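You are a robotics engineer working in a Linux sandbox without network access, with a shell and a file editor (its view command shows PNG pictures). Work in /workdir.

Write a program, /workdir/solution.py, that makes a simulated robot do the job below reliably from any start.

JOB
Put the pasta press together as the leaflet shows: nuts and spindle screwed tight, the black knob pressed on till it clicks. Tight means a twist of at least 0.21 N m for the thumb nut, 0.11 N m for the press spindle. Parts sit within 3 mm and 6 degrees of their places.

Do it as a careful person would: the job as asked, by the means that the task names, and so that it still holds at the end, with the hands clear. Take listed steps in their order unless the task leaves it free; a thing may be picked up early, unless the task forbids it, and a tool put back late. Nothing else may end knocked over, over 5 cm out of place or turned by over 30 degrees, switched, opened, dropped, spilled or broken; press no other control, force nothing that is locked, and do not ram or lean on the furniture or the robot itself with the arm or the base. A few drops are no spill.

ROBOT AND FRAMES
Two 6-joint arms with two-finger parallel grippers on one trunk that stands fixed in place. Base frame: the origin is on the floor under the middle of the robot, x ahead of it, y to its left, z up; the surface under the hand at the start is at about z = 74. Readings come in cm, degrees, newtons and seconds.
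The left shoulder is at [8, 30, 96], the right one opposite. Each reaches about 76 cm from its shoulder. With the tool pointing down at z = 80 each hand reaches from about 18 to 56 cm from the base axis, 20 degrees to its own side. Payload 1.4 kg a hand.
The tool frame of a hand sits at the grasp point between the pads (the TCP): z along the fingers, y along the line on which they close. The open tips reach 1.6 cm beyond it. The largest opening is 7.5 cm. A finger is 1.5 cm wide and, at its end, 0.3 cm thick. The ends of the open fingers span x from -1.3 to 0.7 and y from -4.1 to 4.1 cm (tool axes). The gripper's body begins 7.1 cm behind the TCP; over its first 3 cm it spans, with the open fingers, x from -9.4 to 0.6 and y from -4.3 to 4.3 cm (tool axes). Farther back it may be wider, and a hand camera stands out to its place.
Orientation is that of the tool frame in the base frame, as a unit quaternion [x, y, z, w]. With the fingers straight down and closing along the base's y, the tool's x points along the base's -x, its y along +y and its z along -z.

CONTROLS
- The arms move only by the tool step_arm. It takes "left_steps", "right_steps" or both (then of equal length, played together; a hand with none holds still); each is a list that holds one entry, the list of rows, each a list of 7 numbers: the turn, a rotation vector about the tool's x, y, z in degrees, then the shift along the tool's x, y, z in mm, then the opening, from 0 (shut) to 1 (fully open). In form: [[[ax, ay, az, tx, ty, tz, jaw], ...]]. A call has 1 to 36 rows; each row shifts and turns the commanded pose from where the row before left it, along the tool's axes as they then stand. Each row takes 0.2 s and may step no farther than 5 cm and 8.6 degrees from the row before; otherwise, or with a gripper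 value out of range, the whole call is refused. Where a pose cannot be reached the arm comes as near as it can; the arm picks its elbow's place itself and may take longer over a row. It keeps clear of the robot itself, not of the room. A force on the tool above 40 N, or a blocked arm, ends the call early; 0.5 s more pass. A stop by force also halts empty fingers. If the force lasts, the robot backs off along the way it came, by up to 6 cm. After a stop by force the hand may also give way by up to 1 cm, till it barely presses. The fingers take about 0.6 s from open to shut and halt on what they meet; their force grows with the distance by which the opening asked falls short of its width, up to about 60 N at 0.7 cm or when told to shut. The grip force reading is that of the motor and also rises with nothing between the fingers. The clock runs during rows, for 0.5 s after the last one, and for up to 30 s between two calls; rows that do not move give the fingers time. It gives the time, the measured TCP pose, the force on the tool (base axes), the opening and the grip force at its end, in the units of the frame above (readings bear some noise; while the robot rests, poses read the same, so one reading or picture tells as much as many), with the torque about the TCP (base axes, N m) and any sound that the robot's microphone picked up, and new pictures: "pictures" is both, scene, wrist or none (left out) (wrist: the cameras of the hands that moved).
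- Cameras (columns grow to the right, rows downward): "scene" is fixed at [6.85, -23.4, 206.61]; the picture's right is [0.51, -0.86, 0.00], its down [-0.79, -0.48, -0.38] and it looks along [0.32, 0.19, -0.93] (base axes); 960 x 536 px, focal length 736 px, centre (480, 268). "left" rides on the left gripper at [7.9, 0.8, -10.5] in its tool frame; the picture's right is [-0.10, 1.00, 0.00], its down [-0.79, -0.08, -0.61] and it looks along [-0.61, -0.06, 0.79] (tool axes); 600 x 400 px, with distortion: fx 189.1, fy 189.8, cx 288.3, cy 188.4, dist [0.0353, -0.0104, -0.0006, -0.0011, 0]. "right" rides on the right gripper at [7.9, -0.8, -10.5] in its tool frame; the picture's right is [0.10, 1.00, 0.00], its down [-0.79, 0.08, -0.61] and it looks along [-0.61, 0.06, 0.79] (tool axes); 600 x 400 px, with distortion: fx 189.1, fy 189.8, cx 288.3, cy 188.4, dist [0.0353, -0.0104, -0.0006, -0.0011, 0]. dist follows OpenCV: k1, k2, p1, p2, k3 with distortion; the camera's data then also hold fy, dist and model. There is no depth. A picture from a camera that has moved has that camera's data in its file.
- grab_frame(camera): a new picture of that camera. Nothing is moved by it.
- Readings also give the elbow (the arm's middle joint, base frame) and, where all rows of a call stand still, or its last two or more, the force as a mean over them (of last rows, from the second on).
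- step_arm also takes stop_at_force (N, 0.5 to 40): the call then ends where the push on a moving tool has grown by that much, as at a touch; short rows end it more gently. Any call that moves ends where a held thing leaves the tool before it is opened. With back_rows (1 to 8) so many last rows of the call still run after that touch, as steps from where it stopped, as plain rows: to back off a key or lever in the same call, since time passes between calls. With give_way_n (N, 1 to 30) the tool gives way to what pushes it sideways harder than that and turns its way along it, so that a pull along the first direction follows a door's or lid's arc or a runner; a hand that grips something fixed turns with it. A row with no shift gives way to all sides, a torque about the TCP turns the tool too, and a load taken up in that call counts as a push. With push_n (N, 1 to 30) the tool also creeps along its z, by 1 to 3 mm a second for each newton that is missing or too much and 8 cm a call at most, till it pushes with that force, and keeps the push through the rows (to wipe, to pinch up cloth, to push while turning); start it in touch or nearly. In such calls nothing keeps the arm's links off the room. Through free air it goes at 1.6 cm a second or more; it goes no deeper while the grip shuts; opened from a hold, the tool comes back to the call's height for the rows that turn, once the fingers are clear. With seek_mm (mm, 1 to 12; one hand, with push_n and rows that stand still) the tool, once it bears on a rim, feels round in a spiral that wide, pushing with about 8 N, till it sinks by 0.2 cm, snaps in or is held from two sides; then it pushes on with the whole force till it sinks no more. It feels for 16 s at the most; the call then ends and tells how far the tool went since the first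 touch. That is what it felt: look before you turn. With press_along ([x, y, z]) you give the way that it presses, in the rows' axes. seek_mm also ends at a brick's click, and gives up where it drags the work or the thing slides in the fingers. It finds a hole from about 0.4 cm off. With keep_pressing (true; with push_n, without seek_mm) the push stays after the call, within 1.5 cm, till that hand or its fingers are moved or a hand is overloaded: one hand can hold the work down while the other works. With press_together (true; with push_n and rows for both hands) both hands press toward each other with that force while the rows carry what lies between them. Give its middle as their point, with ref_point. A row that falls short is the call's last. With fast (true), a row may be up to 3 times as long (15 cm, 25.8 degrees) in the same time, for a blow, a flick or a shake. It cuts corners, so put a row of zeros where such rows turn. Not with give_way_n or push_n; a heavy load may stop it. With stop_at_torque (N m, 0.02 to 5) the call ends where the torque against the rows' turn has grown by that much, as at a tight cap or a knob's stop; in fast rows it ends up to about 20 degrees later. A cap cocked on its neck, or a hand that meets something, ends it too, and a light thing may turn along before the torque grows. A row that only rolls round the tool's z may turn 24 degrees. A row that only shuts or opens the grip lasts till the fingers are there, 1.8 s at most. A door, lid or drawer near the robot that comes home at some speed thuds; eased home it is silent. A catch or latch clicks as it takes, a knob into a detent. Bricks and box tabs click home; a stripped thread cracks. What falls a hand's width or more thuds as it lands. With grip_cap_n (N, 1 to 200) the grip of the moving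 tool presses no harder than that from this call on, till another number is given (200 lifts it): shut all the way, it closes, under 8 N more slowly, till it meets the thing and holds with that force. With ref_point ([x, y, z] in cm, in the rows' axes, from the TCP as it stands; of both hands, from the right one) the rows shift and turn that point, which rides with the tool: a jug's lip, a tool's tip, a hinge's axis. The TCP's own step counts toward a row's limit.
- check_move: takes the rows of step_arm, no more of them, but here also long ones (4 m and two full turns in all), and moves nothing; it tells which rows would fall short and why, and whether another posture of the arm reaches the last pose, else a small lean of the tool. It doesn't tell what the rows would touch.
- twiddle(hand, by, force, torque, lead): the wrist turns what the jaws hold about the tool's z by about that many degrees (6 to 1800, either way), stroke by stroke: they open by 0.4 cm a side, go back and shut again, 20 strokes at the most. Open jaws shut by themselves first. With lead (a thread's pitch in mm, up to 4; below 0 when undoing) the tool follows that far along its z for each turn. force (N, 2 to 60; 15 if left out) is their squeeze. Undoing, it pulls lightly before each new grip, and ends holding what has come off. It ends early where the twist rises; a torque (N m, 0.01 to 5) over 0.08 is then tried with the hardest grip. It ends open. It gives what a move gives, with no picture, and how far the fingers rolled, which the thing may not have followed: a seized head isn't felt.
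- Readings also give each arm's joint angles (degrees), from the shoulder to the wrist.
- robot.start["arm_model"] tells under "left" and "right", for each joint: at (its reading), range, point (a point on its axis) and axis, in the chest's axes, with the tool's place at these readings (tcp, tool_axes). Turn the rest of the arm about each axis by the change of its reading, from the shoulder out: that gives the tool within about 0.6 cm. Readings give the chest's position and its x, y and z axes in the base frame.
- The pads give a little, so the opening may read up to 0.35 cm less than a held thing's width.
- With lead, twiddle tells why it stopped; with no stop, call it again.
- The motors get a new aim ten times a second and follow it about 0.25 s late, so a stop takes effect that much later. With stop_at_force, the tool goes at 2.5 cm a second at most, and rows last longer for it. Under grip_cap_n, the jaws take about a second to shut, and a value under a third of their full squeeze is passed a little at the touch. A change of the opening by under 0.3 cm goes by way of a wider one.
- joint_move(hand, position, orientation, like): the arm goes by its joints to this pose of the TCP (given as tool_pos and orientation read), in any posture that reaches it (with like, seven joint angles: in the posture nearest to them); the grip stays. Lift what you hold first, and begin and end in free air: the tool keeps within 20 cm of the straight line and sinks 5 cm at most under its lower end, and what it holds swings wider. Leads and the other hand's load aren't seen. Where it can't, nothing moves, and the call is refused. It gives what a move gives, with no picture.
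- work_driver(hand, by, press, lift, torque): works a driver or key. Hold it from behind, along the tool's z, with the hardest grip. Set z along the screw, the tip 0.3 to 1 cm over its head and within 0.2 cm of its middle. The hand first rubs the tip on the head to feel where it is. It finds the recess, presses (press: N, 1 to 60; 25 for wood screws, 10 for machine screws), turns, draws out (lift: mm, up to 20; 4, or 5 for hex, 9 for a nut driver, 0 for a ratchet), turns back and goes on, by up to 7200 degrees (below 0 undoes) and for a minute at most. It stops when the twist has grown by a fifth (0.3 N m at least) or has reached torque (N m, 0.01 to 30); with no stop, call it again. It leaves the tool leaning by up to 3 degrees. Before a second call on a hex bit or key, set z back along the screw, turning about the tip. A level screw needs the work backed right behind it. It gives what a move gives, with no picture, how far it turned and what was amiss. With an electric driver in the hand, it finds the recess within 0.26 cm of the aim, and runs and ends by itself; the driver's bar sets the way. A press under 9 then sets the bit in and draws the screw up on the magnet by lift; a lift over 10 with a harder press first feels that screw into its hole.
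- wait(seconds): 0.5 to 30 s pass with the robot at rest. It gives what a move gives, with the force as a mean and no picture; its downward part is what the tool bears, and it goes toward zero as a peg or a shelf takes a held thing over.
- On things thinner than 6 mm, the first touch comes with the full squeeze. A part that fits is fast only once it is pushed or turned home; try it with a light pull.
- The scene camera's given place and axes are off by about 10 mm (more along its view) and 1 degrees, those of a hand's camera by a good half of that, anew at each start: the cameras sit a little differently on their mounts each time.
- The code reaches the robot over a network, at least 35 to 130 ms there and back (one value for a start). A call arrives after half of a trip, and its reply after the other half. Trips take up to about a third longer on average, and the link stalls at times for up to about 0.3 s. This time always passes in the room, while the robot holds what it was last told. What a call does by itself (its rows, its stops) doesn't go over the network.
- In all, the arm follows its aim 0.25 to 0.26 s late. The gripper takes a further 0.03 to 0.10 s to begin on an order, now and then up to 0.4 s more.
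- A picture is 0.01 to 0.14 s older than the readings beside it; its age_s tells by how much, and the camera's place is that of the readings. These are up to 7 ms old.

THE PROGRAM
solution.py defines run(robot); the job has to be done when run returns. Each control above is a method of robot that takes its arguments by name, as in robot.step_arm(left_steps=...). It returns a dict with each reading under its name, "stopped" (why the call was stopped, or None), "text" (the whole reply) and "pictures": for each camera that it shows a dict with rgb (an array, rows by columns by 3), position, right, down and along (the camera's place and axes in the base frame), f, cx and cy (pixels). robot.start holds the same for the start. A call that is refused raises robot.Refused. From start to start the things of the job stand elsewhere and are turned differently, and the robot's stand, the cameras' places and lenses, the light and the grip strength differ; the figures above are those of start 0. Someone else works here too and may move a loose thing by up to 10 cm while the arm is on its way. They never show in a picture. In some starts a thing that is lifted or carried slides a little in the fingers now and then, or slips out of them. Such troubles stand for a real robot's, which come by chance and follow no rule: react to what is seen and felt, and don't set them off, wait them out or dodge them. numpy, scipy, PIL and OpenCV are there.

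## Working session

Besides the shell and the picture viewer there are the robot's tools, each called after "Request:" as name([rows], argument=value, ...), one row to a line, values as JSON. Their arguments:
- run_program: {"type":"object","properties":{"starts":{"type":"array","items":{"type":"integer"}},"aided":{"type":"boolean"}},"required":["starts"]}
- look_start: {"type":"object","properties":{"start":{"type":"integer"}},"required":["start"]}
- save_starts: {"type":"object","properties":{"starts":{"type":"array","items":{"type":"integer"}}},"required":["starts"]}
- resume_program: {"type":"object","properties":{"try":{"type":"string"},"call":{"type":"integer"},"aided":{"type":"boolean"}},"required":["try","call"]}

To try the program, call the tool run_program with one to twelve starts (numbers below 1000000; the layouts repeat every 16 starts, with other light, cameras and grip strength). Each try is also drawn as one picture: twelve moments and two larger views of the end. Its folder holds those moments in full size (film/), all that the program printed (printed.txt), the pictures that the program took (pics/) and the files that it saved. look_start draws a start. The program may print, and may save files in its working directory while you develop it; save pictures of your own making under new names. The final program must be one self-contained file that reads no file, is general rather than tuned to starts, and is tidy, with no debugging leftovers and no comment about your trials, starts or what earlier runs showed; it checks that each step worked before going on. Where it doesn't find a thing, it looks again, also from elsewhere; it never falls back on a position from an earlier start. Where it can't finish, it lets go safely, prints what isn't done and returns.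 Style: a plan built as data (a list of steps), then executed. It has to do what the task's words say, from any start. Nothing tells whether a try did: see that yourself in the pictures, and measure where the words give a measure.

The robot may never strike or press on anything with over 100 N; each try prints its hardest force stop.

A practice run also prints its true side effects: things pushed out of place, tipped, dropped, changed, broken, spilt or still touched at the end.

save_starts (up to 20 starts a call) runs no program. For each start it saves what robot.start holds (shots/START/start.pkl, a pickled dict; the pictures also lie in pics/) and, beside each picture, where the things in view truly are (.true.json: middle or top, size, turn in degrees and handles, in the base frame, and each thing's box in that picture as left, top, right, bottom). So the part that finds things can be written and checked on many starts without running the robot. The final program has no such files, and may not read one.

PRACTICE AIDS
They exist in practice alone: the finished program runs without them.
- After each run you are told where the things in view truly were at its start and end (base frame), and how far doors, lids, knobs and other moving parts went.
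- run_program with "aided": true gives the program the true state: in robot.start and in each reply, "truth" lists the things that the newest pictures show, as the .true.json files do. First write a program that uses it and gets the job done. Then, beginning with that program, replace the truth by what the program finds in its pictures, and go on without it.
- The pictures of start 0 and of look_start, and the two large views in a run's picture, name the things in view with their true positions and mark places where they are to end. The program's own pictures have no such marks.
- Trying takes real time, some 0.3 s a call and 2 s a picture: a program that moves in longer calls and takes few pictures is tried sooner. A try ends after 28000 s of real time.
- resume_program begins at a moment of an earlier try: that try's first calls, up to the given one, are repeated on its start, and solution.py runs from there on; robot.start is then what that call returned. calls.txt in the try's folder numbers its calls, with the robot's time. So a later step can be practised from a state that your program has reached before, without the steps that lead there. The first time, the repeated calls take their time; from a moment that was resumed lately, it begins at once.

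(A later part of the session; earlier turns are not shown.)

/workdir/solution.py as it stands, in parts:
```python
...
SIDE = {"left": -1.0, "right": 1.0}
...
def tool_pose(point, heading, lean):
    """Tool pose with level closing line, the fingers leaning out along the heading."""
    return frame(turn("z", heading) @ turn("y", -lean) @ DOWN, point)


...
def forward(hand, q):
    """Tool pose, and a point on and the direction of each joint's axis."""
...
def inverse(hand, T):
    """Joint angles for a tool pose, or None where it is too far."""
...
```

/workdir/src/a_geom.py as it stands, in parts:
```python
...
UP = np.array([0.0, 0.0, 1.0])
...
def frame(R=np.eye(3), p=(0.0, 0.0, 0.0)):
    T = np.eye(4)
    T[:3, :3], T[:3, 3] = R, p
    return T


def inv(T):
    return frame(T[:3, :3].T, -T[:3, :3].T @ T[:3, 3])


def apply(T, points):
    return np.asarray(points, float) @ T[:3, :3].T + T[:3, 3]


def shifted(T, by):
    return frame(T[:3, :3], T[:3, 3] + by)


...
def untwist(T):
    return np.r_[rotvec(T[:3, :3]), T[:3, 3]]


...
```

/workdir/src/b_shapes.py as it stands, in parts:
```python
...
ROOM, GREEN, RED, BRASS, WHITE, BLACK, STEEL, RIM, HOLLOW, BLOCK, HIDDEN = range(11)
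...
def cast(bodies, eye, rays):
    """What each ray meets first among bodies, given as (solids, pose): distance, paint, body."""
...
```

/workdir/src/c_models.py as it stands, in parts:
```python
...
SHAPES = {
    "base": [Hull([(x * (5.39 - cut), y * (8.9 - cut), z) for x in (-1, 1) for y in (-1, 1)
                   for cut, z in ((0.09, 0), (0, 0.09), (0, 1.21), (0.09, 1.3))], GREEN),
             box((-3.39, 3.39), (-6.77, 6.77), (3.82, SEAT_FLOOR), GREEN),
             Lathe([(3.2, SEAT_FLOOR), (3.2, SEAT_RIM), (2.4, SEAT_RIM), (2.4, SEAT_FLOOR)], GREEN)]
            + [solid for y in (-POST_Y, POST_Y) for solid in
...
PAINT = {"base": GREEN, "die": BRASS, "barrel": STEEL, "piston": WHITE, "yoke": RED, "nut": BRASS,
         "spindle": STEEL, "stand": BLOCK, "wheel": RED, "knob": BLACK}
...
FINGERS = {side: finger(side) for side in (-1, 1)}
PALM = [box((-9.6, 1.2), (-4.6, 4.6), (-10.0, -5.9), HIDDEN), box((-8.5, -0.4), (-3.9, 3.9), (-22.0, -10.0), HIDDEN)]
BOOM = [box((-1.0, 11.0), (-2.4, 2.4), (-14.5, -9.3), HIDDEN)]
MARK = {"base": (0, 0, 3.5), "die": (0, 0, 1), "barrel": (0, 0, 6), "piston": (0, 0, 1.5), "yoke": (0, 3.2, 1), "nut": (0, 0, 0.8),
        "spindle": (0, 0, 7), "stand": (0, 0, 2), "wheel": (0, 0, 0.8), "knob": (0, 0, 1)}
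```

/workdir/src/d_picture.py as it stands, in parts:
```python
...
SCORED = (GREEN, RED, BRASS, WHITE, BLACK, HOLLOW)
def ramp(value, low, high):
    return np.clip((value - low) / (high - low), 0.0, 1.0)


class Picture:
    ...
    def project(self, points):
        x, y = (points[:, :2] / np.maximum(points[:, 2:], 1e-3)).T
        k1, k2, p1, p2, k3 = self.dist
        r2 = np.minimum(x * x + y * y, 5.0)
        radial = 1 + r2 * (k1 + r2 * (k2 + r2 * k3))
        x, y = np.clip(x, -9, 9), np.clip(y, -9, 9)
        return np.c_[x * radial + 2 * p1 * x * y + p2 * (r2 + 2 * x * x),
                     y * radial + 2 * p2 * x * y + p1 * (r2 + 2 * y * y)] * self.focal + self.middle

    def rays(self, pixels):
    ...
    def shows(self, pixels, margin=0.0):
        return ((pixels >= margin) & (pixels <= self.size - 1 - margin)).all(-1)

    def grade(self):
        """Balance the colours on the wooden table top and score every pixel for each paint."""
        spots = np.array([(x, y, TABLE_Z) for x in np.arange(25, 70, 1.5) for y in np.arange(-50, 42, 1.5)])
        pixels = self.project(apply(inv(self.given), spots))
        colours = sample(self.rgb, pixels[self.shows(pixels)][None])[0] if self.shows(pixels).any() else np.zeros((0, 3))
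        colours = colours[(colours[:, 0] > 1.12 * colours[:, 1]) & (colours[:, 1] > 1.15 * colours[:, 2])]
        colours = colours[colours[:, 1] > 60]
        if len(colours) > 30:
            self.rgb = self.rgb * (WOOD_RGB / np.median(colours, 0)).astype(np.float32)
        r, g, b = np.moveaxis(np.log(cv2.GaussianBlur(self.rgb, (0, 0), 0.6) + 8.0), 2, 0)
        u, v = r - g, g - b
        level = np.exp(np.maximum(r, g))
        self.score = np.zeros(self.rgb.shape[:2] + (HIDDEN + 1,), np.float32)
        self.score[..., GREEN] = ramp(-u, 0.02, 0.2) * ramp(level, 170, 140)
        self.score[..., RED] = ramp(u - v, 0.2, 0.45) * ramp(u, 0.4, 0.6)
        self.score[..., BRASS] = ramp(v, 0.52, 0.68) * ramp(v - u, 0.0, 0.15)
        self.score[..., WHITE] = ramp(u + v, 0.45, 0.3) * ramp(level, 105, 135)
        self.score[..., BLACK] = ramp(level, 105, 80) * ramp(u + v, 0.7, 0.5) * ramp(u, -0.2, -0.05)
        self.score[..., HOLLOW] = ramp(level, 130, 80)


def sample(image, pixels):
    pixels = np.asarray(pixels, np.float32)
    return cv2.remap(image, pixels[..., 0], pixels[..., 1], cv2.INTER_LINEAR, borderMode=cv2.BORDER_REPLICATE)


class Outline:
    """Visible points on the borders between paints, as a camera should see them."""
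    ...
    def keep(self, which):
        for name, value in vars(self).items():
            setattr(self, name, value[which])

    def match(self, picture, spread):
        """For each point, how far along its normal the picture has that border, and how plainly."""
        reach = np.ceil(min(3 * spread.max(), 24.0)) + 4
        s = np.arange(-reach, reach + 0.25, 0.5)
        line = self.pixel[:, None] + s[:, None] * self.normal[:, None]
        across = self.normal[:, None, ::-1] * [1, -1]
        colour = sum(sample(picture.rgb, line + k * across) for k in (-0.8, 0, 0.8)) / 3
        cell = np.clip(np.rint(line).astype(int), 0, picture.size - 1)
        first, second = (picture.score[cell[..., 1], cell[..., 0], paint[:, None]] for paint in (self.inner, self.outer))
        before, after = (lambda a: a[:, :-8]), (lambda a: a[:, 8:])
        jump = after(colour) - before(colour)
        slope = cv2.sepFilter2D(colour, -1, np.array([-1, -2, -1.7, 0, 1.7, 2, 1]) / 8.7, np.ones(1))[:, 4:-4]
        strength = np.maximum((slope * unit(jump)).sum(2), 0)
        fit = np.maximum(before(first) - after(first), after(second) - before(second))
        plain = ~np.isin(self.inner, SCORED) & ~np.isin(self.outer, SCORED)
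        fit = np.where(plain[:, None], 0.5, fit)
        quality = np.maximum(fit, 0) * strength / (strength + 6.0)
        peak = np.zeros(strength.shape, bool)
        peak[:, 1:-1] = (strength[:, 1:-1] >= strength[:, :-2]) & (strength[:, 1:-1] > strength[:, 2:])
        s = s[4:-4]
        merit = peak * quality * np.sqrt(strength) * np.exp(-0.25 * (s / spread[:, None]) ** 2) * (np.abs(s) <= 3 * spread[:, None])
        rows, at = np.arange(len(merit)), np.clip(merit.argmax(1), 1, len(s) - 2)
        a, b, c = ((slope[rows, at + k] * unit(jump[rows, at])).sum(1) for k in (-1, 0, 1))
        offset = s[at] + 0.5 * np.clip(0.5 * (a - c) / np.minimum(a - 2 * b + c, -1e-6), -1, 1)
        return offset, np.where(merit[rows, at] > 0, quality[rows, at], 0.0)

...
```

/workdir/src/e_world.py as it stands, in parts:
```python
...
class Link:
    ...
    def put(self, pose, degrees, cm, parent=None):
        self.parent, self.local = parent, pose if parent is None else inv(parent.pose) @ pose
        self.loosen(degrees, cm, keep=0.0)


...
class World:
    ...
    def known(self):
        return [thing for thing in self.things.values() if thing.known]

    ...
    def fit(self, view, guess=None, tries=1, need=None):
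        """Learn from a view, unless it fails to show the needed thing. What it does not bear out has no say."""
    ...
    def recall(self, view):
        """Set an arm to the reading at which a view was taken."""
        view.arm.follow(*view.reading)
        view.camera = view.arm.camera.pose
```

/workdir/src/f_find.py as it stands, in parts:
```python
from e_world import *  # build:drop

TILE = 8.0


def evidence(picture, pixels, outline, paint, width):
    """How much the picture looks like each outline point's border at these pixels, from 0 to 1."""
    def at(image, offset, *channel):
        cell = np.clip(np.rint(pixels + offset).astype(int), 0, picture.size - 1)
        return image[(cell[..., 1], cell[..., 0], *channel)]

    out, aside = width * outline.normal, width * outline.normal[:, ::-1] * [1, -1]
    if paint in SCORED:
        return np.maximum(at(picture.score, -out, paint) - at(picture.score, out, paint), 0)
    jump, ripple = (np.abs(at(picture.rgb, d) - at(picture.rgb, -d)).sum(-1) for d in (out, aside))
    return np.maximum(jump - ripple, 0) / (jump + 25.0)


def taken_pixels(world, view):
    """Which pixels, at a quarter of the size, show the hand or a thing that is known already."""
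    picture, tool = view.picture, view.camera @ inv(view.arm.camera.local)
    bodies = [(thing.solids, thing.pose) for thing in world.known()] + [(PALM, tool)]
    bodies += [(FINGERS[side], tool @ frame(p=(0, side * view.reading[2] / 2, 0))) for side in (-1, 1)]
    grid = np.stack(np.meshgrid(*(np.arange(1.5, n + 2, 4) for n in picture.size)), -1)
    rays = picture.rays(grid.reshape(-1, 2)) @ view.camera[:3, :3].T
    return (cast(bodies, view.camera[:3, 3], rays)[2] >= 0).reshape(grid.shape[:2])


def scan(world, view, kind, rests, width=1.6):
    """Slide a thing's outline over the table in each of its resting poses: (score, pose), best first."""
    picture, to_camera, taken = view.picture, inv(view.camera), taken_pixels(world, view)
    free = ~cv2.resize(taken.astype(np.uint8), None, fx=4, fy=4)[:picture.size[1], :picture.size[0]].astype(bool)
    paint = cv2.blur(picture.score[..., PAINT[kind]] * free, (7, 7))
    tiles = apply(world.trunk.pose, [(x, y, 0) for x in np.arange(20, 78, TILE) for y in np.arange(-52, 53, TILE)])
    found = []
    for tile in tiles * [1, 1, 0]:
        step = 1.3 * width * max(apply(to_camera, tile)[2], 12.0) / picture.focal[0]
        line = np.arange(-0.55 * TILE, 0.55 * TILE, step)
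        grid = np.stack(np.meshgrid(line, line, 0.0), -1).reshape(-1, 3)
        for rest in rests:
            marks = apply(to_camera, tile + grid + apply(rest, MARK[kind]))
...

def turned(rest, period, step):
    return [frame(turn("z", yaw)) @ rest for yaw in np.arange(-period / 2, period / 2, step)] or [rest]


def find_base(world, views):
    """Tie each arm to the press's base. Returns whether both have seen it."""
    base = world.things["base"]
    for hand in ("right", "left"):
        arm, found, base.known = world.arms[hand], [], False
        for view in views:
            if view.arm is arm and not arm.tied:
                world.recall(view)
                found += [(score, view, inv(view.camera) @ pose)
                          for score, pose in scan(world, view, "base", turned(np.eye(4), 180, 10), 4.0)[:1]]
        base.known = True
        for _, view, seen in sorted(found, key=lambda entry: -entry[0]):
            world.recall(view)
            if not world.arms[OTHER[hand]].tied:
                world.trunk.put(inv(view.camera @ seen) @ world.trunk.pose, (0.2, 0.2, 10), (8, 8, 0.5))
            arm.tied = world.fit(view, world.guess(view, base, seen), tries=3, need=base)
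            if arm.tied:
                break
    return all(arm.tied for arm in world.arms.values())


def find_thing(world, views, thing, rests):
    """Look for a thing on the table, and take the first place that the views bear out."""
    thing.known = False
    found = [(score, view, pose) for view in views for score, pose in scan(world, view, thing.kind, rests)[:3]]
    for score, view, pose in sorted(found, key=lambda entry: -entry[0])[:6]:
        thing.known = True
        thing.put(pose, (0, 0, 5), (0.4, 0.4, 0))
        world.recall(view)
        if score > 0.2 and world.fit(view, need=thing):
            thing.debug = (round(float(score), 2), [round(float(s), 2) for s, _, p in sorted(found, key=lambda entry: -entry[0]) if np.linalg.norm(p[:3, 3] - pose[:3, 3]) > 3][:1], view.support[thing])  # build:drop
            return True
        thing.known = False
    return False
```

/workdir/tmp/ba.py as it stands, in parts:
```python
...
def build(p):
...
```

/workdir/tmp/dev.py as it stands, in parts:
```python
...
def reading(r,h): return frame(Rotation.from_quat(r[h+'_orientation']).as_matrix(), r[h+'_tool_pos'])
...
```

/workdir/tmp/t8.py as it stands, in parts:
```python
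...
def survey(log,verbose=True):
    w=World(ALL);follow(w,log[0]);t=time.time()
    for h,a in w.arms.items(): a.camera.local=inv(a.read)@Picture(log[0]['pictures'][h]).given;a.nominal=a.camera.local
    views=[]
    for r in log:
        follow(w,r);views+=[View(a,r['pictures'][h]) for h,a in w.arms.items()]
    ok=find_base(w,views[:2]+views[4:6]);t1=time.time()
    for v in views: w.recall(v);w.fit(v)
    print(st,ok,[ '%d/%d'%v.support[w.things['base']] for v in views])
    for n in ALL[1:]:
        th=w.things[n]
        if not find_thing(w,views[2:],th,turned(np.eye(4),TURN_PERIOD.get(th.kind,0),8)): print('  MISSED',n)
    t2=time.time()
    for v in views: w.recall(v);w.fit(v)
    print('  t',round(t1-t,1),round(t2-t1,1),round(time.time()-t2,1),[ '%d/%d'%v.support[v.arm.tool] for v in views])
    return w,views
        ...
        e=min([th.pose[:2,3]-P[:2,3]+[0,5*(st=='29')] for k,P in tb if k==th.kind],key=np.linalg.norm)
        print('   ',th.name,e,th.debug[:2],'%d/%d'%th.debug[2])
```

View /workdir/tmp/a.png

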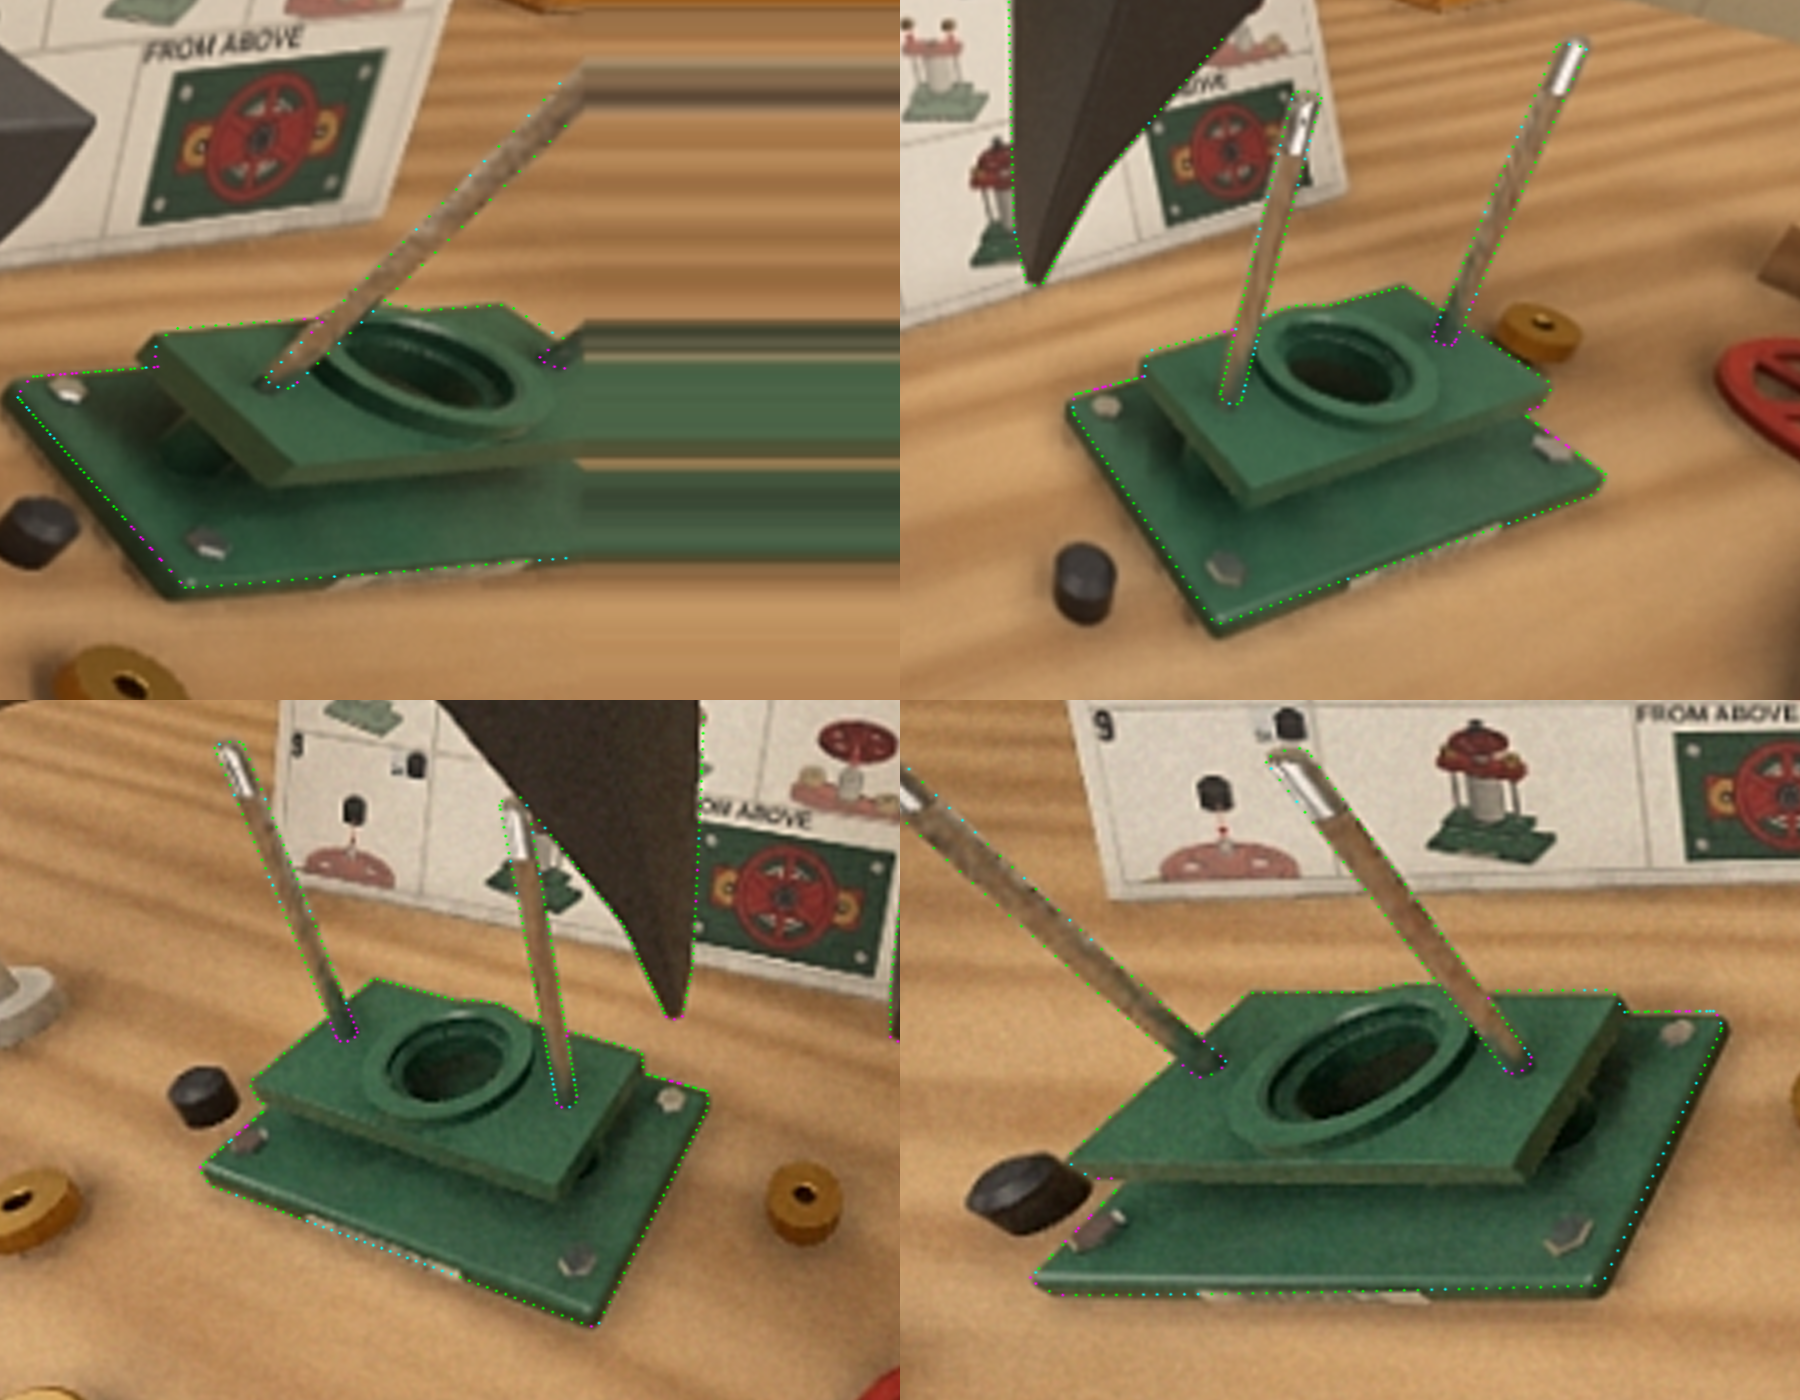

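```bash
cd /workdir && python - <<'E'
p=open('src/d_picture.py').read()
p=p.replace('''        self.score = np.zeros(self.rgb.shape[:2] + (HIDDEN + 1,), np.float32)
''','''        self.score = np.zeros((HIDDEN + 1,) + self.rgb.shape[:2], np.float32)
        self.score[ROOM] = ramp(np.abs(u - 0.32), 0.2, 0.12) * ramp(np.abs(v - 0.42), 0.26, 0.15) * ramp(level, 55, 100)
''').replace('self.score[..., ','self.score[')
p=p.replace("picture.score[cell[..., 1], cell[..., 0], paint[:, None]]","picture.score[paint[:, None], cell[..., 1], cell[..., 0]]")
p=p.replace("fit = np.where(plain[:, None], 0.5, fit)","fit = np.where(plain[:, None], 0.5, fit)")
p=p.replace('''        x, y = (points[:, :2] / np.maximum(points[:, 2:], 1e-3)).T
        k1, k2, p1, p2, k3 = self.dist
        r2 = np.minimum(x * x + y * y, 5.0)
        radial = 1 + r2 * (k1 + r2 * (k2 + r2 * k3))
        x, y = np.clip(x, -9, 9), np.clip(y, -9, 9)
        return np.c_[x * radial + 2 * p1 * x * y + p2 * (r2 + 2 * x * x),
                     y * radial + 2 * p2 * x * y + p1 * (r2 + 2 * y * y)] * self.focal + self.middle
''','''        depth = np.maximum(points[..., 2], 1e-3)
        x, y = np.clip(points[..., 0] / depth, -9, 9), np.clip(points[..., 1] / depth, -9, 9)
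        (k1, k2, p1, p2, k3), (fx, fy), (cx, cy) = self.dist.tolist(), self.focal.tolist(), self.middle.tolist()
        r2 = np.minimum(x * x + y * y, 5.0)
        scale = 1 + r2 * (k1 + r2 * (k2 + r2 * k3)) + 2 * (p1 * y + p2 * x)
        return np.stack([(x * scale + p2 * r2) * fx + cx, (y * scale + p1 * r2) * fy + cy], -1)
''')
p=p.replace("return ((pixels >= margin) & (pixels <= self.size - 1 - margin)).all(-1)",'''half = (self.size - 1) / 2
        return (np.abs(pixels[..., 0] - half[0]) <= half[0] - margin) & (np.abs(pixels[..., 1] - half[1]) <= half[1] - margin)''')
p=p.replace("return cv2.remap(image, pixels[..., 0], pixels[..., 1], cv2.INTER_LINEAR","return cv2.remap(image, pixels, None, cv2.INTER_LINEAR").replace("pixels = np.asarray(pixels, np.float32)","pixels = np.ascontiguousarray(pixels, np.float32)")
open('src/d_picture.py','w').write(p)
s=open('src/f_find.py').read()
tail=s[s.index('def turned'):s.index('def find_thing')].replace('scan(world, view, "base"','scan(world, [view], "base"')
s='''from e_world import *  # build:drop

TILE = 8.0


def free_pixels(world, view):
    """Which pixels show neither the hand nor a thing that is known already."""
    picture, tool = view.picture, view.camera @ inv(view.arm.camera.local)
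    bodies = [(thing.solids, thing.pose) for thing in world.known()] + [(PALM, tool)]
    bodies += [(FINGERS[side], tool @ frame(p=(0, side * view.reading[2] / 2, 0))) for side in (-1, 1)]
    grid = np.stack(np.meshgrid(*(np.arange(1.5, n, 4) for n in picture.size)), -1)
    rays = picture.rays(grid.reshape(-1, 2)) @ view.camera[:3, :3].T
    free = (cast(bodies, view.camera[:3, 3], rays)[2] < 0).reshape(grid.shape[:2])
    return np.pad(cv2.resize(free.astype(np.float32), picture.size.tolist())[2:-2, 2:-2], 2)


def square(half, step):
    line = np.arange(-half, half + step / 2, step)
    return np.stack(np.meshgrid(line, line, 0.0), -1).reshape(-1, 3)


def evidence(view, free, kind, pose, shifts, width):
    """For a pose under each shift: how well the picture shows the outline, and what share of it is in sight."""
    picture, paint = view.picture, PAINT[kind]
    outline = Outline(picture, view.camera, [(SHAPES[kind], pose)], [0])
    if paint in SCORED:
        outline.keep(outline.inner == paint)
    if len(outline.body) < 12 or not picture.shows(outline.pixel, 7).all():
        return np.zeros((2, len(shifts)))
    outline.keep(slice(None, None, 1 + len(outline.body) // 90))
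    pixels = picture.project(np.float32(outline.seen) + np.float32(shifts @ view.camera[:3, :3])[:, None])
    out = np.float32(width * outline.normal)
    if paint in SCORED:
        score = sample(picture.score[paint], pixels - out) - sample(picture.score[paint], pixels + out)
    else:
        jump, ripple = (np.abs(sample(picture.rgb, pixels + d) - sample(picture.rgb, pixels - d)) @ np.ones(3, np.float32)
                        for d in (out, out[:, ::-1] * np.float32([1, -1])))
        score = (jump - ripple) / (jump + 25.0)
    wood = np.maximum(0.3 + 0.7 * sample(picture.score[ROOM], pixels + 2 * out), outline.outer != ROOM)
    sight = sample(free, pixels - out)
    return np.array([(np.maximum(score, 0) * wood * sight).mean(1), sight.mean(1)])


def apart(found):
    """The best of each cluster among (score, pose), best first."""
    best = []
    for score, pose in sorted(found, key=lambda entry: -entry[0])[:200]:
        if all(np.linalg.norm(pose[:3, 3] - other[:3, 3]) > 2.0 for _, other in best):
            best.append((score, pose))
    return best


def sweep(world, view, free, kind, rests, width):
    """Slide a thing's outline over the table, in each of its resting poses, as one view sees it."""
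    picture, to_camera = view.picture, inv(view.camera)
    hint = picture.score[PAINT[kind]] if PAINT[kind] in SCORED else cv2.dilate(1 - picture.score[ROOM], np.ones((11, 11)))
    hint = cv2.blur(hint * free, (7, 7))
    tiles = apply(world.trunk.pose, [(x, y, 0) for x in np.arange(20, 78, TILE) for y in np.arange(-52, 53, TILE)])
    for tile in tiles * [1, 1, 0]:
        grid = square(0.55 * TILE, 1.3 * width * max(apply(to_camera, tile)[2], 15.0) / picture.focal[0])
        for rest in rests:
            marks = apply(to_camera, tile + grid + apply(rest, MARK[kind]))
            pixels = picture.project(marks)
            likely = grid[(marks[:, 2] > 5) & (np.linalg.norm(marks, axis=1) < 55) & picture.shows(pixels, 6)
                          & (sample(hint, pixels[None])[0] > 0.25)]
            if len(likely):
                middle = likely.mean(0)
                score, sight = evidence(view, free, kind, shifted(rest, tile + middle), likely - middle, width)
                score /= np.maximum(sight, 0.75)
                yield score.max(), shifted(rest, tile + likely[score.argmax()])


def scan(world, views, kind, rests, width=1.6):
    """Likely poses of a thing on the table, scored by all the views together, best first."""
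    masks = [free_pixels(world, view) for view in views]
    found, shifts = [], square(0.45, 0.15)
    for view, free in zip(views, masks):
        for _, pose in apart(sweep(world, view, free, kind, rests, width))[:3]:
            score, sight = sum(evidence(*pair, kind, pose, shifts, width) for pair in zip(views, masks))
            score /= sight + 0.5
            found.append((score.max(), shifted(pose, shifts[score.argmax()])))
    return apart(found)


'''+tail+'''def find_thing(world, views, thing, rests):
    """Look for a thing on the table, and take the first place that the views bear out."""
    thing.known = False
    found = scan(world, views, thing.kind, rests)
    for score, pose in found[:3]:
        thing.known = score > 0.15
        thing.put(pose, (0, 0, 5), (0.4, 0.4, 0))
        for view in sorted(views, key=lambda v: np.linalg.norm(v.camera[:3, 3] - pose[:3, 3])) if thing.known else ():
            world.recall(view)
            if world.fit(view, need=thing):
                thing.debug = (round(float(score), 2), [round(float(s), 2) for s, p in found if p is not pose][:2], view.support[thing])  # build:drop
                return True
        thing.known = False
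    return False
'''
open('src/f_find.py','w').write(s)
t=open('tmp/t8.py').read()
t=t.replace("        if not find_thing(w,views[2:],th,turned(np.eye(4),","        if n!='stand' and not find_thing(w,views[2:],th,turned(frame(p=UP*0.8*(n=='spindle')),")
t=t.replace("""        print('   ',th.name,e,th.debug[:2],'%d/%d'%th.debug[2])""","""        print(' |',th.kind[:3],(e*10).round(1),th.debug[0],*th.debug[1][th.name=='left nut':][:1],end='')
    print()""")
open('tmp/t8.py','w').write(t)
E
sed -i 's/"barrel": (0, 0, 6)/"barrel": (0, 0, 8.4)/' src/c_models.py
export OMP_NUM_THREADS=1; (python tmp/t8.py 17 18 22 24 25 26 >tmp/o1 2>&1 &  python tmp/t8.py 20 27 28 29 30 31 >tmp/o2 2>&1; wait; cat tmp/o1 tmp/o2)
```

```text
17 True ['167/186', '256/293', '110/143', '100/118', '286/327', '297/342', '189/216', '265/306']
  t 8.1 13.5 1.5 ['158/170', '149/151', '152/167', '145/151', '171/179', '157/165', '69/89', '67/84']
 | yok [-0.1  0.2] 0.45 0.23 | whe [ 0.3 -0.2] 0.7 0.15 | die [0.3 0.2] 0.6 0.26 | pis [-0. -0.] 0.77 0.28 | bar [0.2 0.3] 0.43 0.24 | spi [0.  0.2] 0.29 0.18 | kno [ 0.4 -0.1] 0.53 0.15 | nut [0.4 0.6] 0.77 0.05 | nut [ 0.3 -0.5] 0.71 0.05
18 True ['143/184', '208/238', '68/87', '91/106', '265/321', '281/327', '172/210', '278/310']
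  t 6.5 11.9 1.4 ['151/160', '140/144', '142/158', '141/150', '145/169', '147/159', '58/88', '68/85']
 | yok [-0.2  0.1] 0.41 0.24 | whe [ 0.8 -0.2] 0.6 0.13 | die [-0.9  0.5] 0.51 0.25 | pis [-0.1  0.7] 0.77 0.37 | bar [-0.9  1.1] 0.41 0.18 | spi [ 0.  -0.5] 0.27 0.18 | kno [-0.   0.5] 0.48 0.13 | nut [ 0.5 -0.2] 0.72 0.03 | nut [0.8 0.7] 0.66 0.05
22 True ['187/230', '164/203', '76/92', '91/103', '252/304', '267/319', '204/246', '258/308']
  MISSED barrel
  t 6.5 18.0 1.4 ['140/140', '158/158', '145/150', '147/154', '155/158', '160/163', '68/84', '71/84']
 | yok [ 0.3 -0.3] 0.54 0.29 | whe [-0.4  0.2] 0.64 0.14 | die [-0.5 -0.2] 0.82 0.29 | pis [-0.2  0.5] 0.63 0.27 | spi [-0.4  0.3] 0.26 0.19 | kno [-0.3  0.2] 0.47 0.13 | nut [0.1 0.4] 0.7 0.1 | nut [0.3 0.4] 0.68 0.09
24 True ['177/215', '268/313', '70/87', '152/192', '271/325', '291/354', '178/224', '255/288']
  t 7.1 12.3 1.6 ['149/155', '160/162', '139/150', '155/164', '153/166', '155/178', '63/84', '58/87']
 | yok [-0.2 -0.6] 0.41 0.27 | whe [ 0.6 -0.4] 0.64 0.14 | die [-0.7  1. ] 0.47 0.26 | pis [-0.5  0.5] 0.68 0.36 | bar [-0.1  1.1] 0.42 0.18 | spi [-0.1 -0.8] 0.29 0.17 | kno [0.3 1.1] 0.44 0.14 | nut [ 0.5 -0.2] 0.74 | nut [0.7 0.1] 0.63 0.02
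25 True ['220/250', '234/284', '109/144', '108/135', '260/320', '291/336', '230/266', '258/309']
  t 8.6 13.0 1.8 ['143/155', '140/151', '134/156', '145/155', '150/168', '140/169', '61/80', '67/84']
 | yok [ 0.  -0.4] 0.51 0.21 | whe [ 0.2 -0.5] 0.59 0.15 | die [-0.5  0.6] 0.82 0.24 | pis [-0.2  0.5] 0.78 0.3 | bar [0.4 0.6] 0.44 0.18 | spi [-0.6 -0.1] 0.3 0.16 | kno [0.1 0.6] 0.45 0.16 | nut [0.1 0.3] 0.75 0.11 | nut [ 3.7 -1.2] 0.6 0.4
26 True ['167/213', '168/208', '98/125', '87/103', '273/327', '261/317', '187/225', '267/305']
  t 7.5 10.9 1.3 ['147/155', '133/134', '135/154', '130/135', '152/166', '134/149', '56/85', '66/79']
 | yok [-0.6 -0.1] 0.56 0.32 | whe [ 0.1 -0.6] 0.62 0.15 | die [-0.8  0.4] 0.65 0.23 | pis [ 0.2 -0.1] 0.75 0.33 | bar [-0.1  0.9] 0.48 0.19 | spi [-0.4 -0.6] 0.3 0.16 | kno [0.3 0.6] 0.56 0.13 | nut [ 0.7 -0.1] 0.64 0.06 | nut [0.6 0.4] 0.62 0.06
20 True ['208/256', '203/230', '142/171', '121/142', '254/313', '291/337', '244/278', '256/298']
  t 8.8 12.7 1.4 ['142/143', '153/165', '136/141', '151/166', '117/150', '162/183', '52/80', '70/94']
 | yok [-0.2 -0.1] 0.48 0.23 | whe [0.5 0.2] 0.62 0.1 | die [-1.5  0.2] 0.57 0.25 | pis [0.3 0.7] 0.77 0.33 | bar [-0.2  1.4] 0.47 0.23 | spi [ 0.  -0.4] 0.29 0.15 | kno [0.3 1. ] 0.47 0.12 | nut [ 1.3 -0.6] 0.71 | nut [ 0.1 -0.1] 0.7 0.05
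27 True ['204/244', '265/315', '90/114', '134/180', '272/321', '290/341', '230/257', '265/298']
  t 6.1 10.6 1.6 ['137/141', '149/149', '130/140', '135/146', '146/152', '144/165', '65/80', '63/82']
 | yok [ 0.1 -0.6] 0.45 0.27 | whe [-0.1 -0.9] 0.61 0.13 | die [0.1 0.7] 0.66 0.27 | pis [-0.3  0.5] 0.73 0.26 | bar [0.2 0.1] 0.44 0.22 | spi [ 0.  -0.8] 0.3 0.17 | kno [-0.2  0.3] 0.47 0.15 | nut [ 0.7 -0.7] 0.7 0.05 | nut [0.5 0.4] 0.65 0.05
28 True ['205/226', '184/224', '110/132', '119/157', '275/326', '253/315', '208/228', '258/302']
  t 6.1 10.2 1.3 ['150/163', '126/139', '146/162', '119/136', '152/168', '135/150', '68/86', '57/79']
 | yok [-0.5 -0.2] 0.5 0.2 | whe [ 0.3 -0.5] 0.65 0.14 | die [0.1 1. ] 0.78 0.24 | pis [0.4 0. ] 0.71 0.29 | bar [0.1 0.5] 0.39 0.22 | spi [-0.2 -0.8] 0.29 0.16 | kno [0.3 0.2] 0.5 0.14 | nut [0.2 0.1] 0.71 0.11 | nut [ 0.9 -0. ] 0.7 0.2
29 True ['245/286', '257/289', '128/164', '87/111', '277/327', '271/320', '258/305', '236/263']
  t 7.0 11.9 1.5 ['132/139', '145/145', '138/139', '143/148', '142/150', '152/156', '64/79', '66/83']
 | yok [-0.3 -0.9] 0.46 0.25 | whe [-0.5 -0.1] 0.72 0.16 | die [-0.8  0.9] 0.8 0.28 | pis [-0.3 -0.4] 0.68 0.36 | bar [-0.3  1.3] 0.52 0.17 | spi [-0.2 -0.1] 0.31 0.17 | kno [0.6 1.2] 0.53 0.14 | nut [ 0.  -0.3] 0.75 0.08 | nut [0.4 0.3] 0.71 0.09
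30 True ['226/263', '193/228', '124/150', '96/112', '265/315', '278/333', '248/282', '265/301']
  t 7.2 11.8 1.3 ['141/144', '152/162', '136/147', '145/163', '152/159', '158/171', '67/81', '68/88']
 | yok [0.4 0. ] 0.5 0.22 | whe [ 0.2 -0.4] 0.66 0.16 | die [0.2 0.5] 0.56 0.26 | pis [-0.2 -0.4] 0.69 0.34 | bar [-0.6  0. ] 0.48 0.23 | spi [-0.1 -0.6] 0.31 0.16 | kno [-0.1 -0.1] 0.54 0.17 | nut [0.4 0.2] 0.76 0.03 | nut [ 0.5 -0.1] 0.71 0.03
31 True ['176/222', '227/267', '74/107', '104/124', '255/322', '252/319', '179/232', '268/302']
  t 6.2 11.2 1.2 ['141/152', '141/146', '128/144', '134/141', '143/164', '141/154', '61/84', '65/82']
 | yok [-0.1 -0.7] 0.5 0.28 | whe [-0.2  0.1] 0.58 0.13 | die [-1.3  0.1] 0.6 0.25 | pis [0.2 0.6] 0.75 0.34 | bar [-1.   1.8] 0.49 0.19 | spi [-0.2 -0.5] 0.27 0.15 | kno [0.2 1. ] 0.44 0.11 | nut [0.8 0.5] 0.69 0.03 | nut [ 0.1 -0.4] 0.68 0.03
```

```bash
cd /workdir && cat > build.py <<'E'
"""python build.py [extra.py ...]: joins src/[a-w]_*.py (and the extras) into solution.py"""
import glob,sys,re
files=sorted(glob.glob('src/[a-w]_*.py'))+sys.argv[1:]
dev=len(sys.argv)>1
imports,body=[],[]
for f in files:
    lines=[]
    for l in open(f).read().split('\n'):
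        if l.endswith('# build:drop') or (l.endswith('# dev') and not dev): continue
        if re.match(r'(import|from) \w',l):
            if l not in imports: imports.append(l)
            continue
        lines.append(l)
    body.append('\n'.join(lines).strip('\n'))
head=open('src/header.txt').read() if glob.glob('src/header.txt') else ''
open('solution.py','w').write(head+'\n'.join(sorted(imports,key=lambda l:(l.split()[1].split('.')[0] in('cv2','numpy','scipy'),l.startswith('from'),l)))+'\n\n'+'\n\n\n'.join(body)+'\n')
compile(open('solution.py').read(),'solution.py','exec')
E
cat > src/x_fric.py <<'E'
import pickle
def reading(r,h):
    return frame(Rotation.from_quat(r[h+'_orientation']).as_matrix(), r[h+'_tool_pos'])
def run(robot):
    r=robot.start; log=[]
    cmd={h:tool_pose((40,-30*s,89),0,0) for h,s in SIDE.items()}
    def go(qs,n=1,tag=''):
        kw={}
        for h in SIDE:
            q0=inverse(h,cmd[h]);rows=[]
            for i in range(n):
                T=forward(h,q0+(qs[h]-q0)*(i+1)/n)[0];d=untwist(inv(cmd[h])@T);cmd[h]=T
                rows.append([*np.degrees(d[:3]).tolist(),*(d[3:]*10).tolist(),1.0])
            kw[h+'_steps']=[rows]
        r=robot.step_arm(**kw)
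        log.append((tag,{h:(inverse(h,cmd[h]),inverse(h,reading(r,h)),r[h+'_contact_force'],r[h+'_ft_torque']) for h in SIDE}))
        return r
    q={h:inverse(h,tool_pose((56,-30*s,92),0,32)) for h,s in SIDE.items()}
    go(q,10,'go')
    for sg,n in((1,10),(-1,20),(1,20)):
        for i in range(n):
            q={h:q[h]+0.15*sg*np.array([1,1,-1,1,1,1]) for h in q};go(q,1,'step')
    rg=np.random.default_rng(0)
    for i in range(20):
        go({h:q[h]+rg.normal(0,2,6) for h in q},3,'rand')
        go({h:inverse(h,cmd[h]) for h in q},3,'rest')
    pickle.dump(log,open('log.pkl','wb'))
E
python build.py src/x_fric.py
```

```text
(no output)
```

Request:
run_program(starts=[0,3], aided=true)

```text
start 0: the program ran to its end; ended at 97 s after 91 calls; force stops 0; side effects: none; picture: runs/006_start0/film.png
truly, at the start (base frame, cm): pasta die middle [46.3, 8.3, 75.0], turned -73.0 degrees; press barrel middle [49.3, 30.2, 78.2], turned -82.0 degrees; press piston middle [48.1, 21.6, 76.1], turned -118.0 degrees; press yoke middle [35.6, -16.2, 75.1], turned -106.0 degrees; hand wheel middle [62.2, -25.4, 75.1], turned -97.0 degrees; thumb nut middle [59.5, -0.5, 74.8], turned -76.0 degrees; thumb nut middle [51.2, -18.8, 74.8], turned -97.0 degrees; press spindle middle [48.5, -38.0, 80.3], turned -90.0 degrees; spindle knob middle [51.8, 15.3, 75.0], turned -99.0 degrees; leaflet middle [74.7, 5.3, 87.3], turned -95.0 degrees
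truly, at the end (base frame, cm): pasta die middle [46.3, 8.3, 75.0], turned -73.0 degrees; press barrel middle [49.3, 30.2, 78.2], turned -82.0 degrees; press piston middle [48.1, 21.6, 76.1], turned -118.0 degrees; press yoke middle [35.6, -16.2, 75.1], turned -106.0 degrees; hand wheel middle [62.2, -25.4, 75.1], turned -97.0 degrees; thumb nut middle [59.5, -0.5, 74.8], turned -76.0 degrees; thumb nut middle [51.2, -18.8, 74.8], turned -97.0 degrees; press spindle middle [48.5, -38.0, 80.3], turned -90.0 degrees; spindle knob middle [51.8, 15.3, 75.0], turned -99.0 degrees; leaflet middle [74.7, 5.3, 87.3], turned -95.0 degrees; semola packet middle [93.7, 42.0, 82.5], turned -99.0 degrees

start 3: the program ran to its end; ended at 87 s after 91 calls; force stops 0; side effects: none; picture: runs/006_start3/film.png
truly, at the start (base frame, cm): pasta die middle [44.1, 11.9, 75.0], turned -81.0 degrees; press barrel middle [62.6, 23.3, 78.2], turned -127.0 degrees; press piston middle [35.8, 13.3, 76.1], turned -86.0 degrees; press yoke middle [41.7, -23.8, 75.1], turned -119.0 degrees; hand wheel middle [53.6, -27.6, 75.1], turned -81.0 degrees; thumb nut middle [58.2, 10.8, 74.8], turned -76.0 degrees; thumb nut middle [50.3, -18.9, 74.8], turned -97.0 degrees; press spindle middle [48.5, -38.0, 80.3], turned -90.0 degrees; spindle knob middle [45.4, 19.6, 75.0], turned -88.0 degrees; leaflet middle [75.6, -14.9, 87.3], turned -100.0 degrees
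truly, at the end (base frame, cm): pasta die middle [44.1, 11.9, 75.0], turned -81.0 degrees; press barrel middle [62.6, 23.3, 78.2], turned -127.0 degrees; press piston middle [35.8, 13.3, 76.1], turned -86.0 degrees; press yoke middle [41.7, -23.8, 75.1], turned -119.0 degrees; hand wheel middle [53.6, -27.6, 75.1], turned -81.0 degrees; thumb nut middle [58.2, 10.8, 74.8], turned -76.0 degrees; thumb nut middle [50.3, -18.9, 74.8], turned -97.0 degrees; press spindle middle [48.5, -38.0, 80.3], turned -90.0 degrees; spindle knob middle [45.4, 19.6, 75.0], turned -88.0 degrees; leaflet middle [75.6, -14.9, 87.3], turned -100.0 degrees; semola packet middle [93.7, 42.0, 82.5], turned -99.0 degrees
```

```bash
cd /workdir && python - <<'E'
import pickle,numpy as np,glob
np.set_printoptions(precision=2,suppress=True,linewidth=200)
L=[pickle.load(open(f,'rb')) for f in sorted(glob.glob('runs/006*/log.pkl'))]
for i in list(range(0,40))+list(range(51,63)):
    print(L[0][i][0],*[l[i][1][h][1]-l[i][1][h][0] for l,h in zip(L,('left','right'))],np.array(L[1][i][1]['right'][2]))
E
```

```text
go [-0.26 -1.05  1.93 -0.78 -0.5  -0.24] [-0.45 -0.61  2.03 -0.17  0.32 -0.54] [-4.2  0.9 -0.7]
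step [-0.43 -1.31  2.25 -1.13 -0.77 -0.37] [-0.48 -0.92  2.29 -0.74  0.23 -0.59] [-0.1  0.7  1.1]
step [-0.53 -1.29  2.18 -1.24 -0.89 -0.48] [-0.6  -0.9   2.46 -0.96  0.02 -0.57] [-1.6 -0.9 -0.9]
step [-0.4  -1.13  1.88 -1.14 -0.72 -0.2 ] [-0.63 -0.85  2.44 -1.   -0.1  -0.73] [-3.8 -0.7 -1. ]
step [-0.53 -1.02  1.77 -1.28 -1.01 -0.42] [-0.54 -0.93  2.5  -1.13 -0.16 -0.78] [-1.9  0.1 -0.7]
step [-0.39 -1.02  1.71 -1.02 -0.69 -0.05] [-0.34 -0.96  2.66 -1.3   0.06 -0.81] [-2.5 -0.2 -1.1]
step [-0.37 -1.17  1.85 -1.16 -0.78 -0.17] [-0.37 -1.11  2.8  -1.44 -0.02 -0.85] [-2.5  0.6 -0.4]
step [-0.45 -1.26  1.98 -1.35 -0.89 -0.25] [-0.51 -0.85  2.27 -0.84 -0.19 -0.62] [-0.5 -1.2  0.7]
step [-0.5  -1.14  1.91 -1.29 -1.1  -0.29] [-0.49 -0.96  2.46 -1.08 -0.4  -0.7 ] [-2.3 -0.5 -1.1]
step [-0.55 -1.27  2.14 -1.54 -1.2  -0.35] [-0.62 -1.11  2.61 -1.23 -0.54 -0.84] [-1.9 -0.1 -0.3]
step [-0.47 -0.87  1.56 -1.16 -0.99 -0.26] [-0.59 -1.2   2.58 -1.25 -0.6  -0.84] [-2.2 -0.9 -0.2]
step [-0.3  -0.83  1.41 -1.03 -0.72 -0.12] [-0.52 -1.01  2.32 -1.03 -0.46 -0.64] [-3.4  0.4 -0.6]
step [-0.17 -0.66  1.25 -0.99 -0.43  0.09] [-0.31 -0.85  2.21 -0.93 -0.31 -0.55] [-1.  -0.4 -0.3]
step [-0.14 -0.58  1.25 -0.93 -0.31  0.25] [-0.34 -0.76  2.1  -0.76 -0.19 -0.33] [-1.4  0.7 -1.7]
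step [-0.05 -0.43  1.1  -0.78 -0.2   0.35] [-0.28 -0.66  2.07 -0.79 -0.08 -0.26] [0.  0.5 0.1]
step [-0.01 -0.21  0.85 -0.6  -0.3   0.1 ] [-0.09 -0.51  1.93 -0.66  0.23 -0.  ] [-0.4  0.2  0.2]
step [-0.2  -0.14  0.88 -0.67 -0.49  0.24] [-0.03 -0.34  1.72 -0.46  0.33  0.07] [ 0.2 -0.1 -0.5]
step [-0.03 -0.01  0.78 -0.55 -0.22  0.38] [-0.19 -0.31  1.71 -0.7  -0.07 -0.18] [2.1 0.  0.8]
step [-0.1   0.14  1.62 -1.16 -0.5   0.07] [-0.09 -0.13  1.56 -0.58  0.17 -0.1 ] [-0.3  0.  -1. ]
step [-0.02  0.31  1.44 -1.   -0.24  0.24] [-0.14  0.07  1.34 -0.41  0.11 -0.09] [-1.9 -0.3 -0.5]
step [-0.01  0.41  1.33 -0.83 -0.16  0.27] [-0.02  0.06  1.48 -0.64  0.4  -0.25] [ 2.3 -0.4  0.4]
step [ 0.05  0.58  1.16 -0.69 -0.06  0.35] [ 0.02  0.32  1.25 -0.52  0.46 -0.31] [2.1 0.8 0.3]
step [-0.1   0.25  1.51 -1.14 -0.43  0.23] [ 0.08  0.43  1.39 -0.48  0.6  -0.12] [2.2 0.7 0.7]
step [ 0.    0.39  1.34 -0.97 -0.31  0.33] [ 0.15  0.59  1.27 -0.37  0.74  0.07] [-0.1  1.1  0.5]
step [ 0.02  0.65  1.08 -0.81 -0.22  0.38] [-0.02  0.38  1.89 -1.    0.44 -0.21] [1.7 0.4 0. ]
step [ 0.01  0.79  0.87 -0.59 -0.16  0.38] [ 0.03  0.26  2.09 -1.04  0.53 -0.15] [ 1.5  0.3 -0.3]
step [-0.19  0.34  1.47 -1.16 -0.59  0.13] [ 0.09  0.54  1.75 -0.71  0.64 -0.08] [ 1.5  0.8 -0.2]
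step [-0.14  0.53  1.19 -0.92 -0.5   0.19] [ 0.02  0.5   1.75 -0.63  0.67 -0.11] [1.7 0.5 0.2]
step [-0.01  0.41  1.27 -1.09 -0.25  0.3 ] [-0.08  0.43  1.8  -0.71  0.43 -0.22] [ 1.5 -0.2 -0.2]
step [ 0.1   0.55  1.17 -0.98 -0.13  0.41] [-0.02  0.6   1.61 -0.54  0.54 -0.15] [ 0.8  0.  -1.5]
step [ 0.04  0.44  1.21 -1.   -0.13  0.28] [ 0.13  0.75  1.44 -0.37  0.69  0.  ] [ 1.4 -0.5 -0.2]
step [-0.11  0.25  1.43 -1.18 -0.28  0.13] [-0.05  0.43  1.81 -0.57  0.52 -0.17] [ 0.2 -0.3  0.1]
step [-0.21  0.05  1.77 -1.47 -0.43 -0.09] [-0.15  0.28  1.96 -0.72  0.37 -0.39] [ 1.6  0.1 -0.2]
step [-0.32 -0.08  1.9  -1.63 -0.56 -0.2 ] [-0.26  0.07  2.19 -1.    0.24 -0.5 ] [1.6 1.  0.2]
step [-0.32 -0.17  1.63 -1.05 -0.65 -0.34] [-0.44 -0.04  2.29 -1.03 -0.01 -0.54] [ 0.5 -0.3 -0.4]
step [-0.43 -0.35  1.81 -1.21 -0.78 -0.46] [-0.54 -0.19  2.45 -1.18 -0.16 -0.76] [-0.6  0.2 -0.9]
step [-0.53 -0.5   1.97 -1.37 -0.9  -0.57] [-0.46 -0.32  2.38 -0.88 -0.11 -0.86] [-2.2 -0.7 -0.9]
step [-0.47 -0.59  1.69 -1.05 -0.84 -0.21] [-0.61 -0.45  2.47 -1.   -0.26 -1.01] [-2.2  0.2  1.1]
step [-0.55 -0.75  1.85 -1.2  -0.96 -0.31] [-0.66 -0.59  2.66 -1.2  -0.37 -0.71] [-2.1  0.  -0.6]
step [-0.55 -0.9   2.02 -1.37 -1.03 -0.33] [-0.61 -0.74  2.72 -1.26 -0.42 -0.68] [-0.9 -0.5 -0.9]
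rand [-0.33 -0.93  1.11 -1.3  -0.36 -0.35] [-0.2  -0.85  2.26 -0.32  0.41 -0.6 ] [-1.9 -0.8  0.5]
rest [-0.32 -0.95  1.16 -1.33 -0.36 -0.33] [-0.2  -0.85  2.26 -0.32  0.41 -0.6 ] [-2.5 -1.  -0.6]
rand [ 0.   -0.91  2.07 -0.95 -0.35  0.17] [ 0.09 -1.09  1.77 -1.56  0.2  -0.58] [1.4 0.3 1.1]
rest [-0.03 -0.83  1.79 -0.85 -0.34  0.25] [ 0.09 -1.05  1.85 -1.58  0.23 -0.47] [-0.9 -0.6 -0.1]
rand [-0.4  -1.04  0.95 -0.98 -0.58 -0.23] [ 0.09  0.59  2.23 -0.65  0.06 -0.42] [3.3 0.6 0.5]
rest [-0.34 -1.05  0.97 -0.99 -0.58 -0.29] [ 0.1   0.59  2.07 -0.61  0.07 -0.41] [ 1.4 -0.3 -0.8]
rand [-0.09 -0.7   1.35 -1.35 -0.31 -0.34] [-0.37 -1.21  2.18 -0.91 -0.12 -0.46] [ 0.8 -0.5  0.9]
rest [-0.08 -0.61  1.25 -1.22 -0.31 -0.33] [-0.35 -1.23  2.21 -0.92 -0.11 -0.44] [1.  0.8 0.3]
rand [-0.28 -1.23  1.97 -1.09 -0.69  0.25] [-0.09 -0.63  2.28 -1.15  0.66  0.12] [-2.   0.5 -0.4]
rest [-0.29 -1.18  1.91 -1.09 -0.66  0.36] [-0.11 -0.61  2.23 -1.12  0.65  0.1 ] [-1.8  0.  -1.4]
rand [-0.17  0.23  1.33 -1.57 -0.85  0.31] [-0.42 -0.88  1.57 -0.31 -0.56 -0.69] [-0.2 -0.7  0.7]
rest [-0.18  0.22  1.42 -1.65 -0.86  0.3 ] [-0.37 -0.9   1.59 -0.3  -0.25 -0.49] [ 0.3 -0.1  1. ]
```

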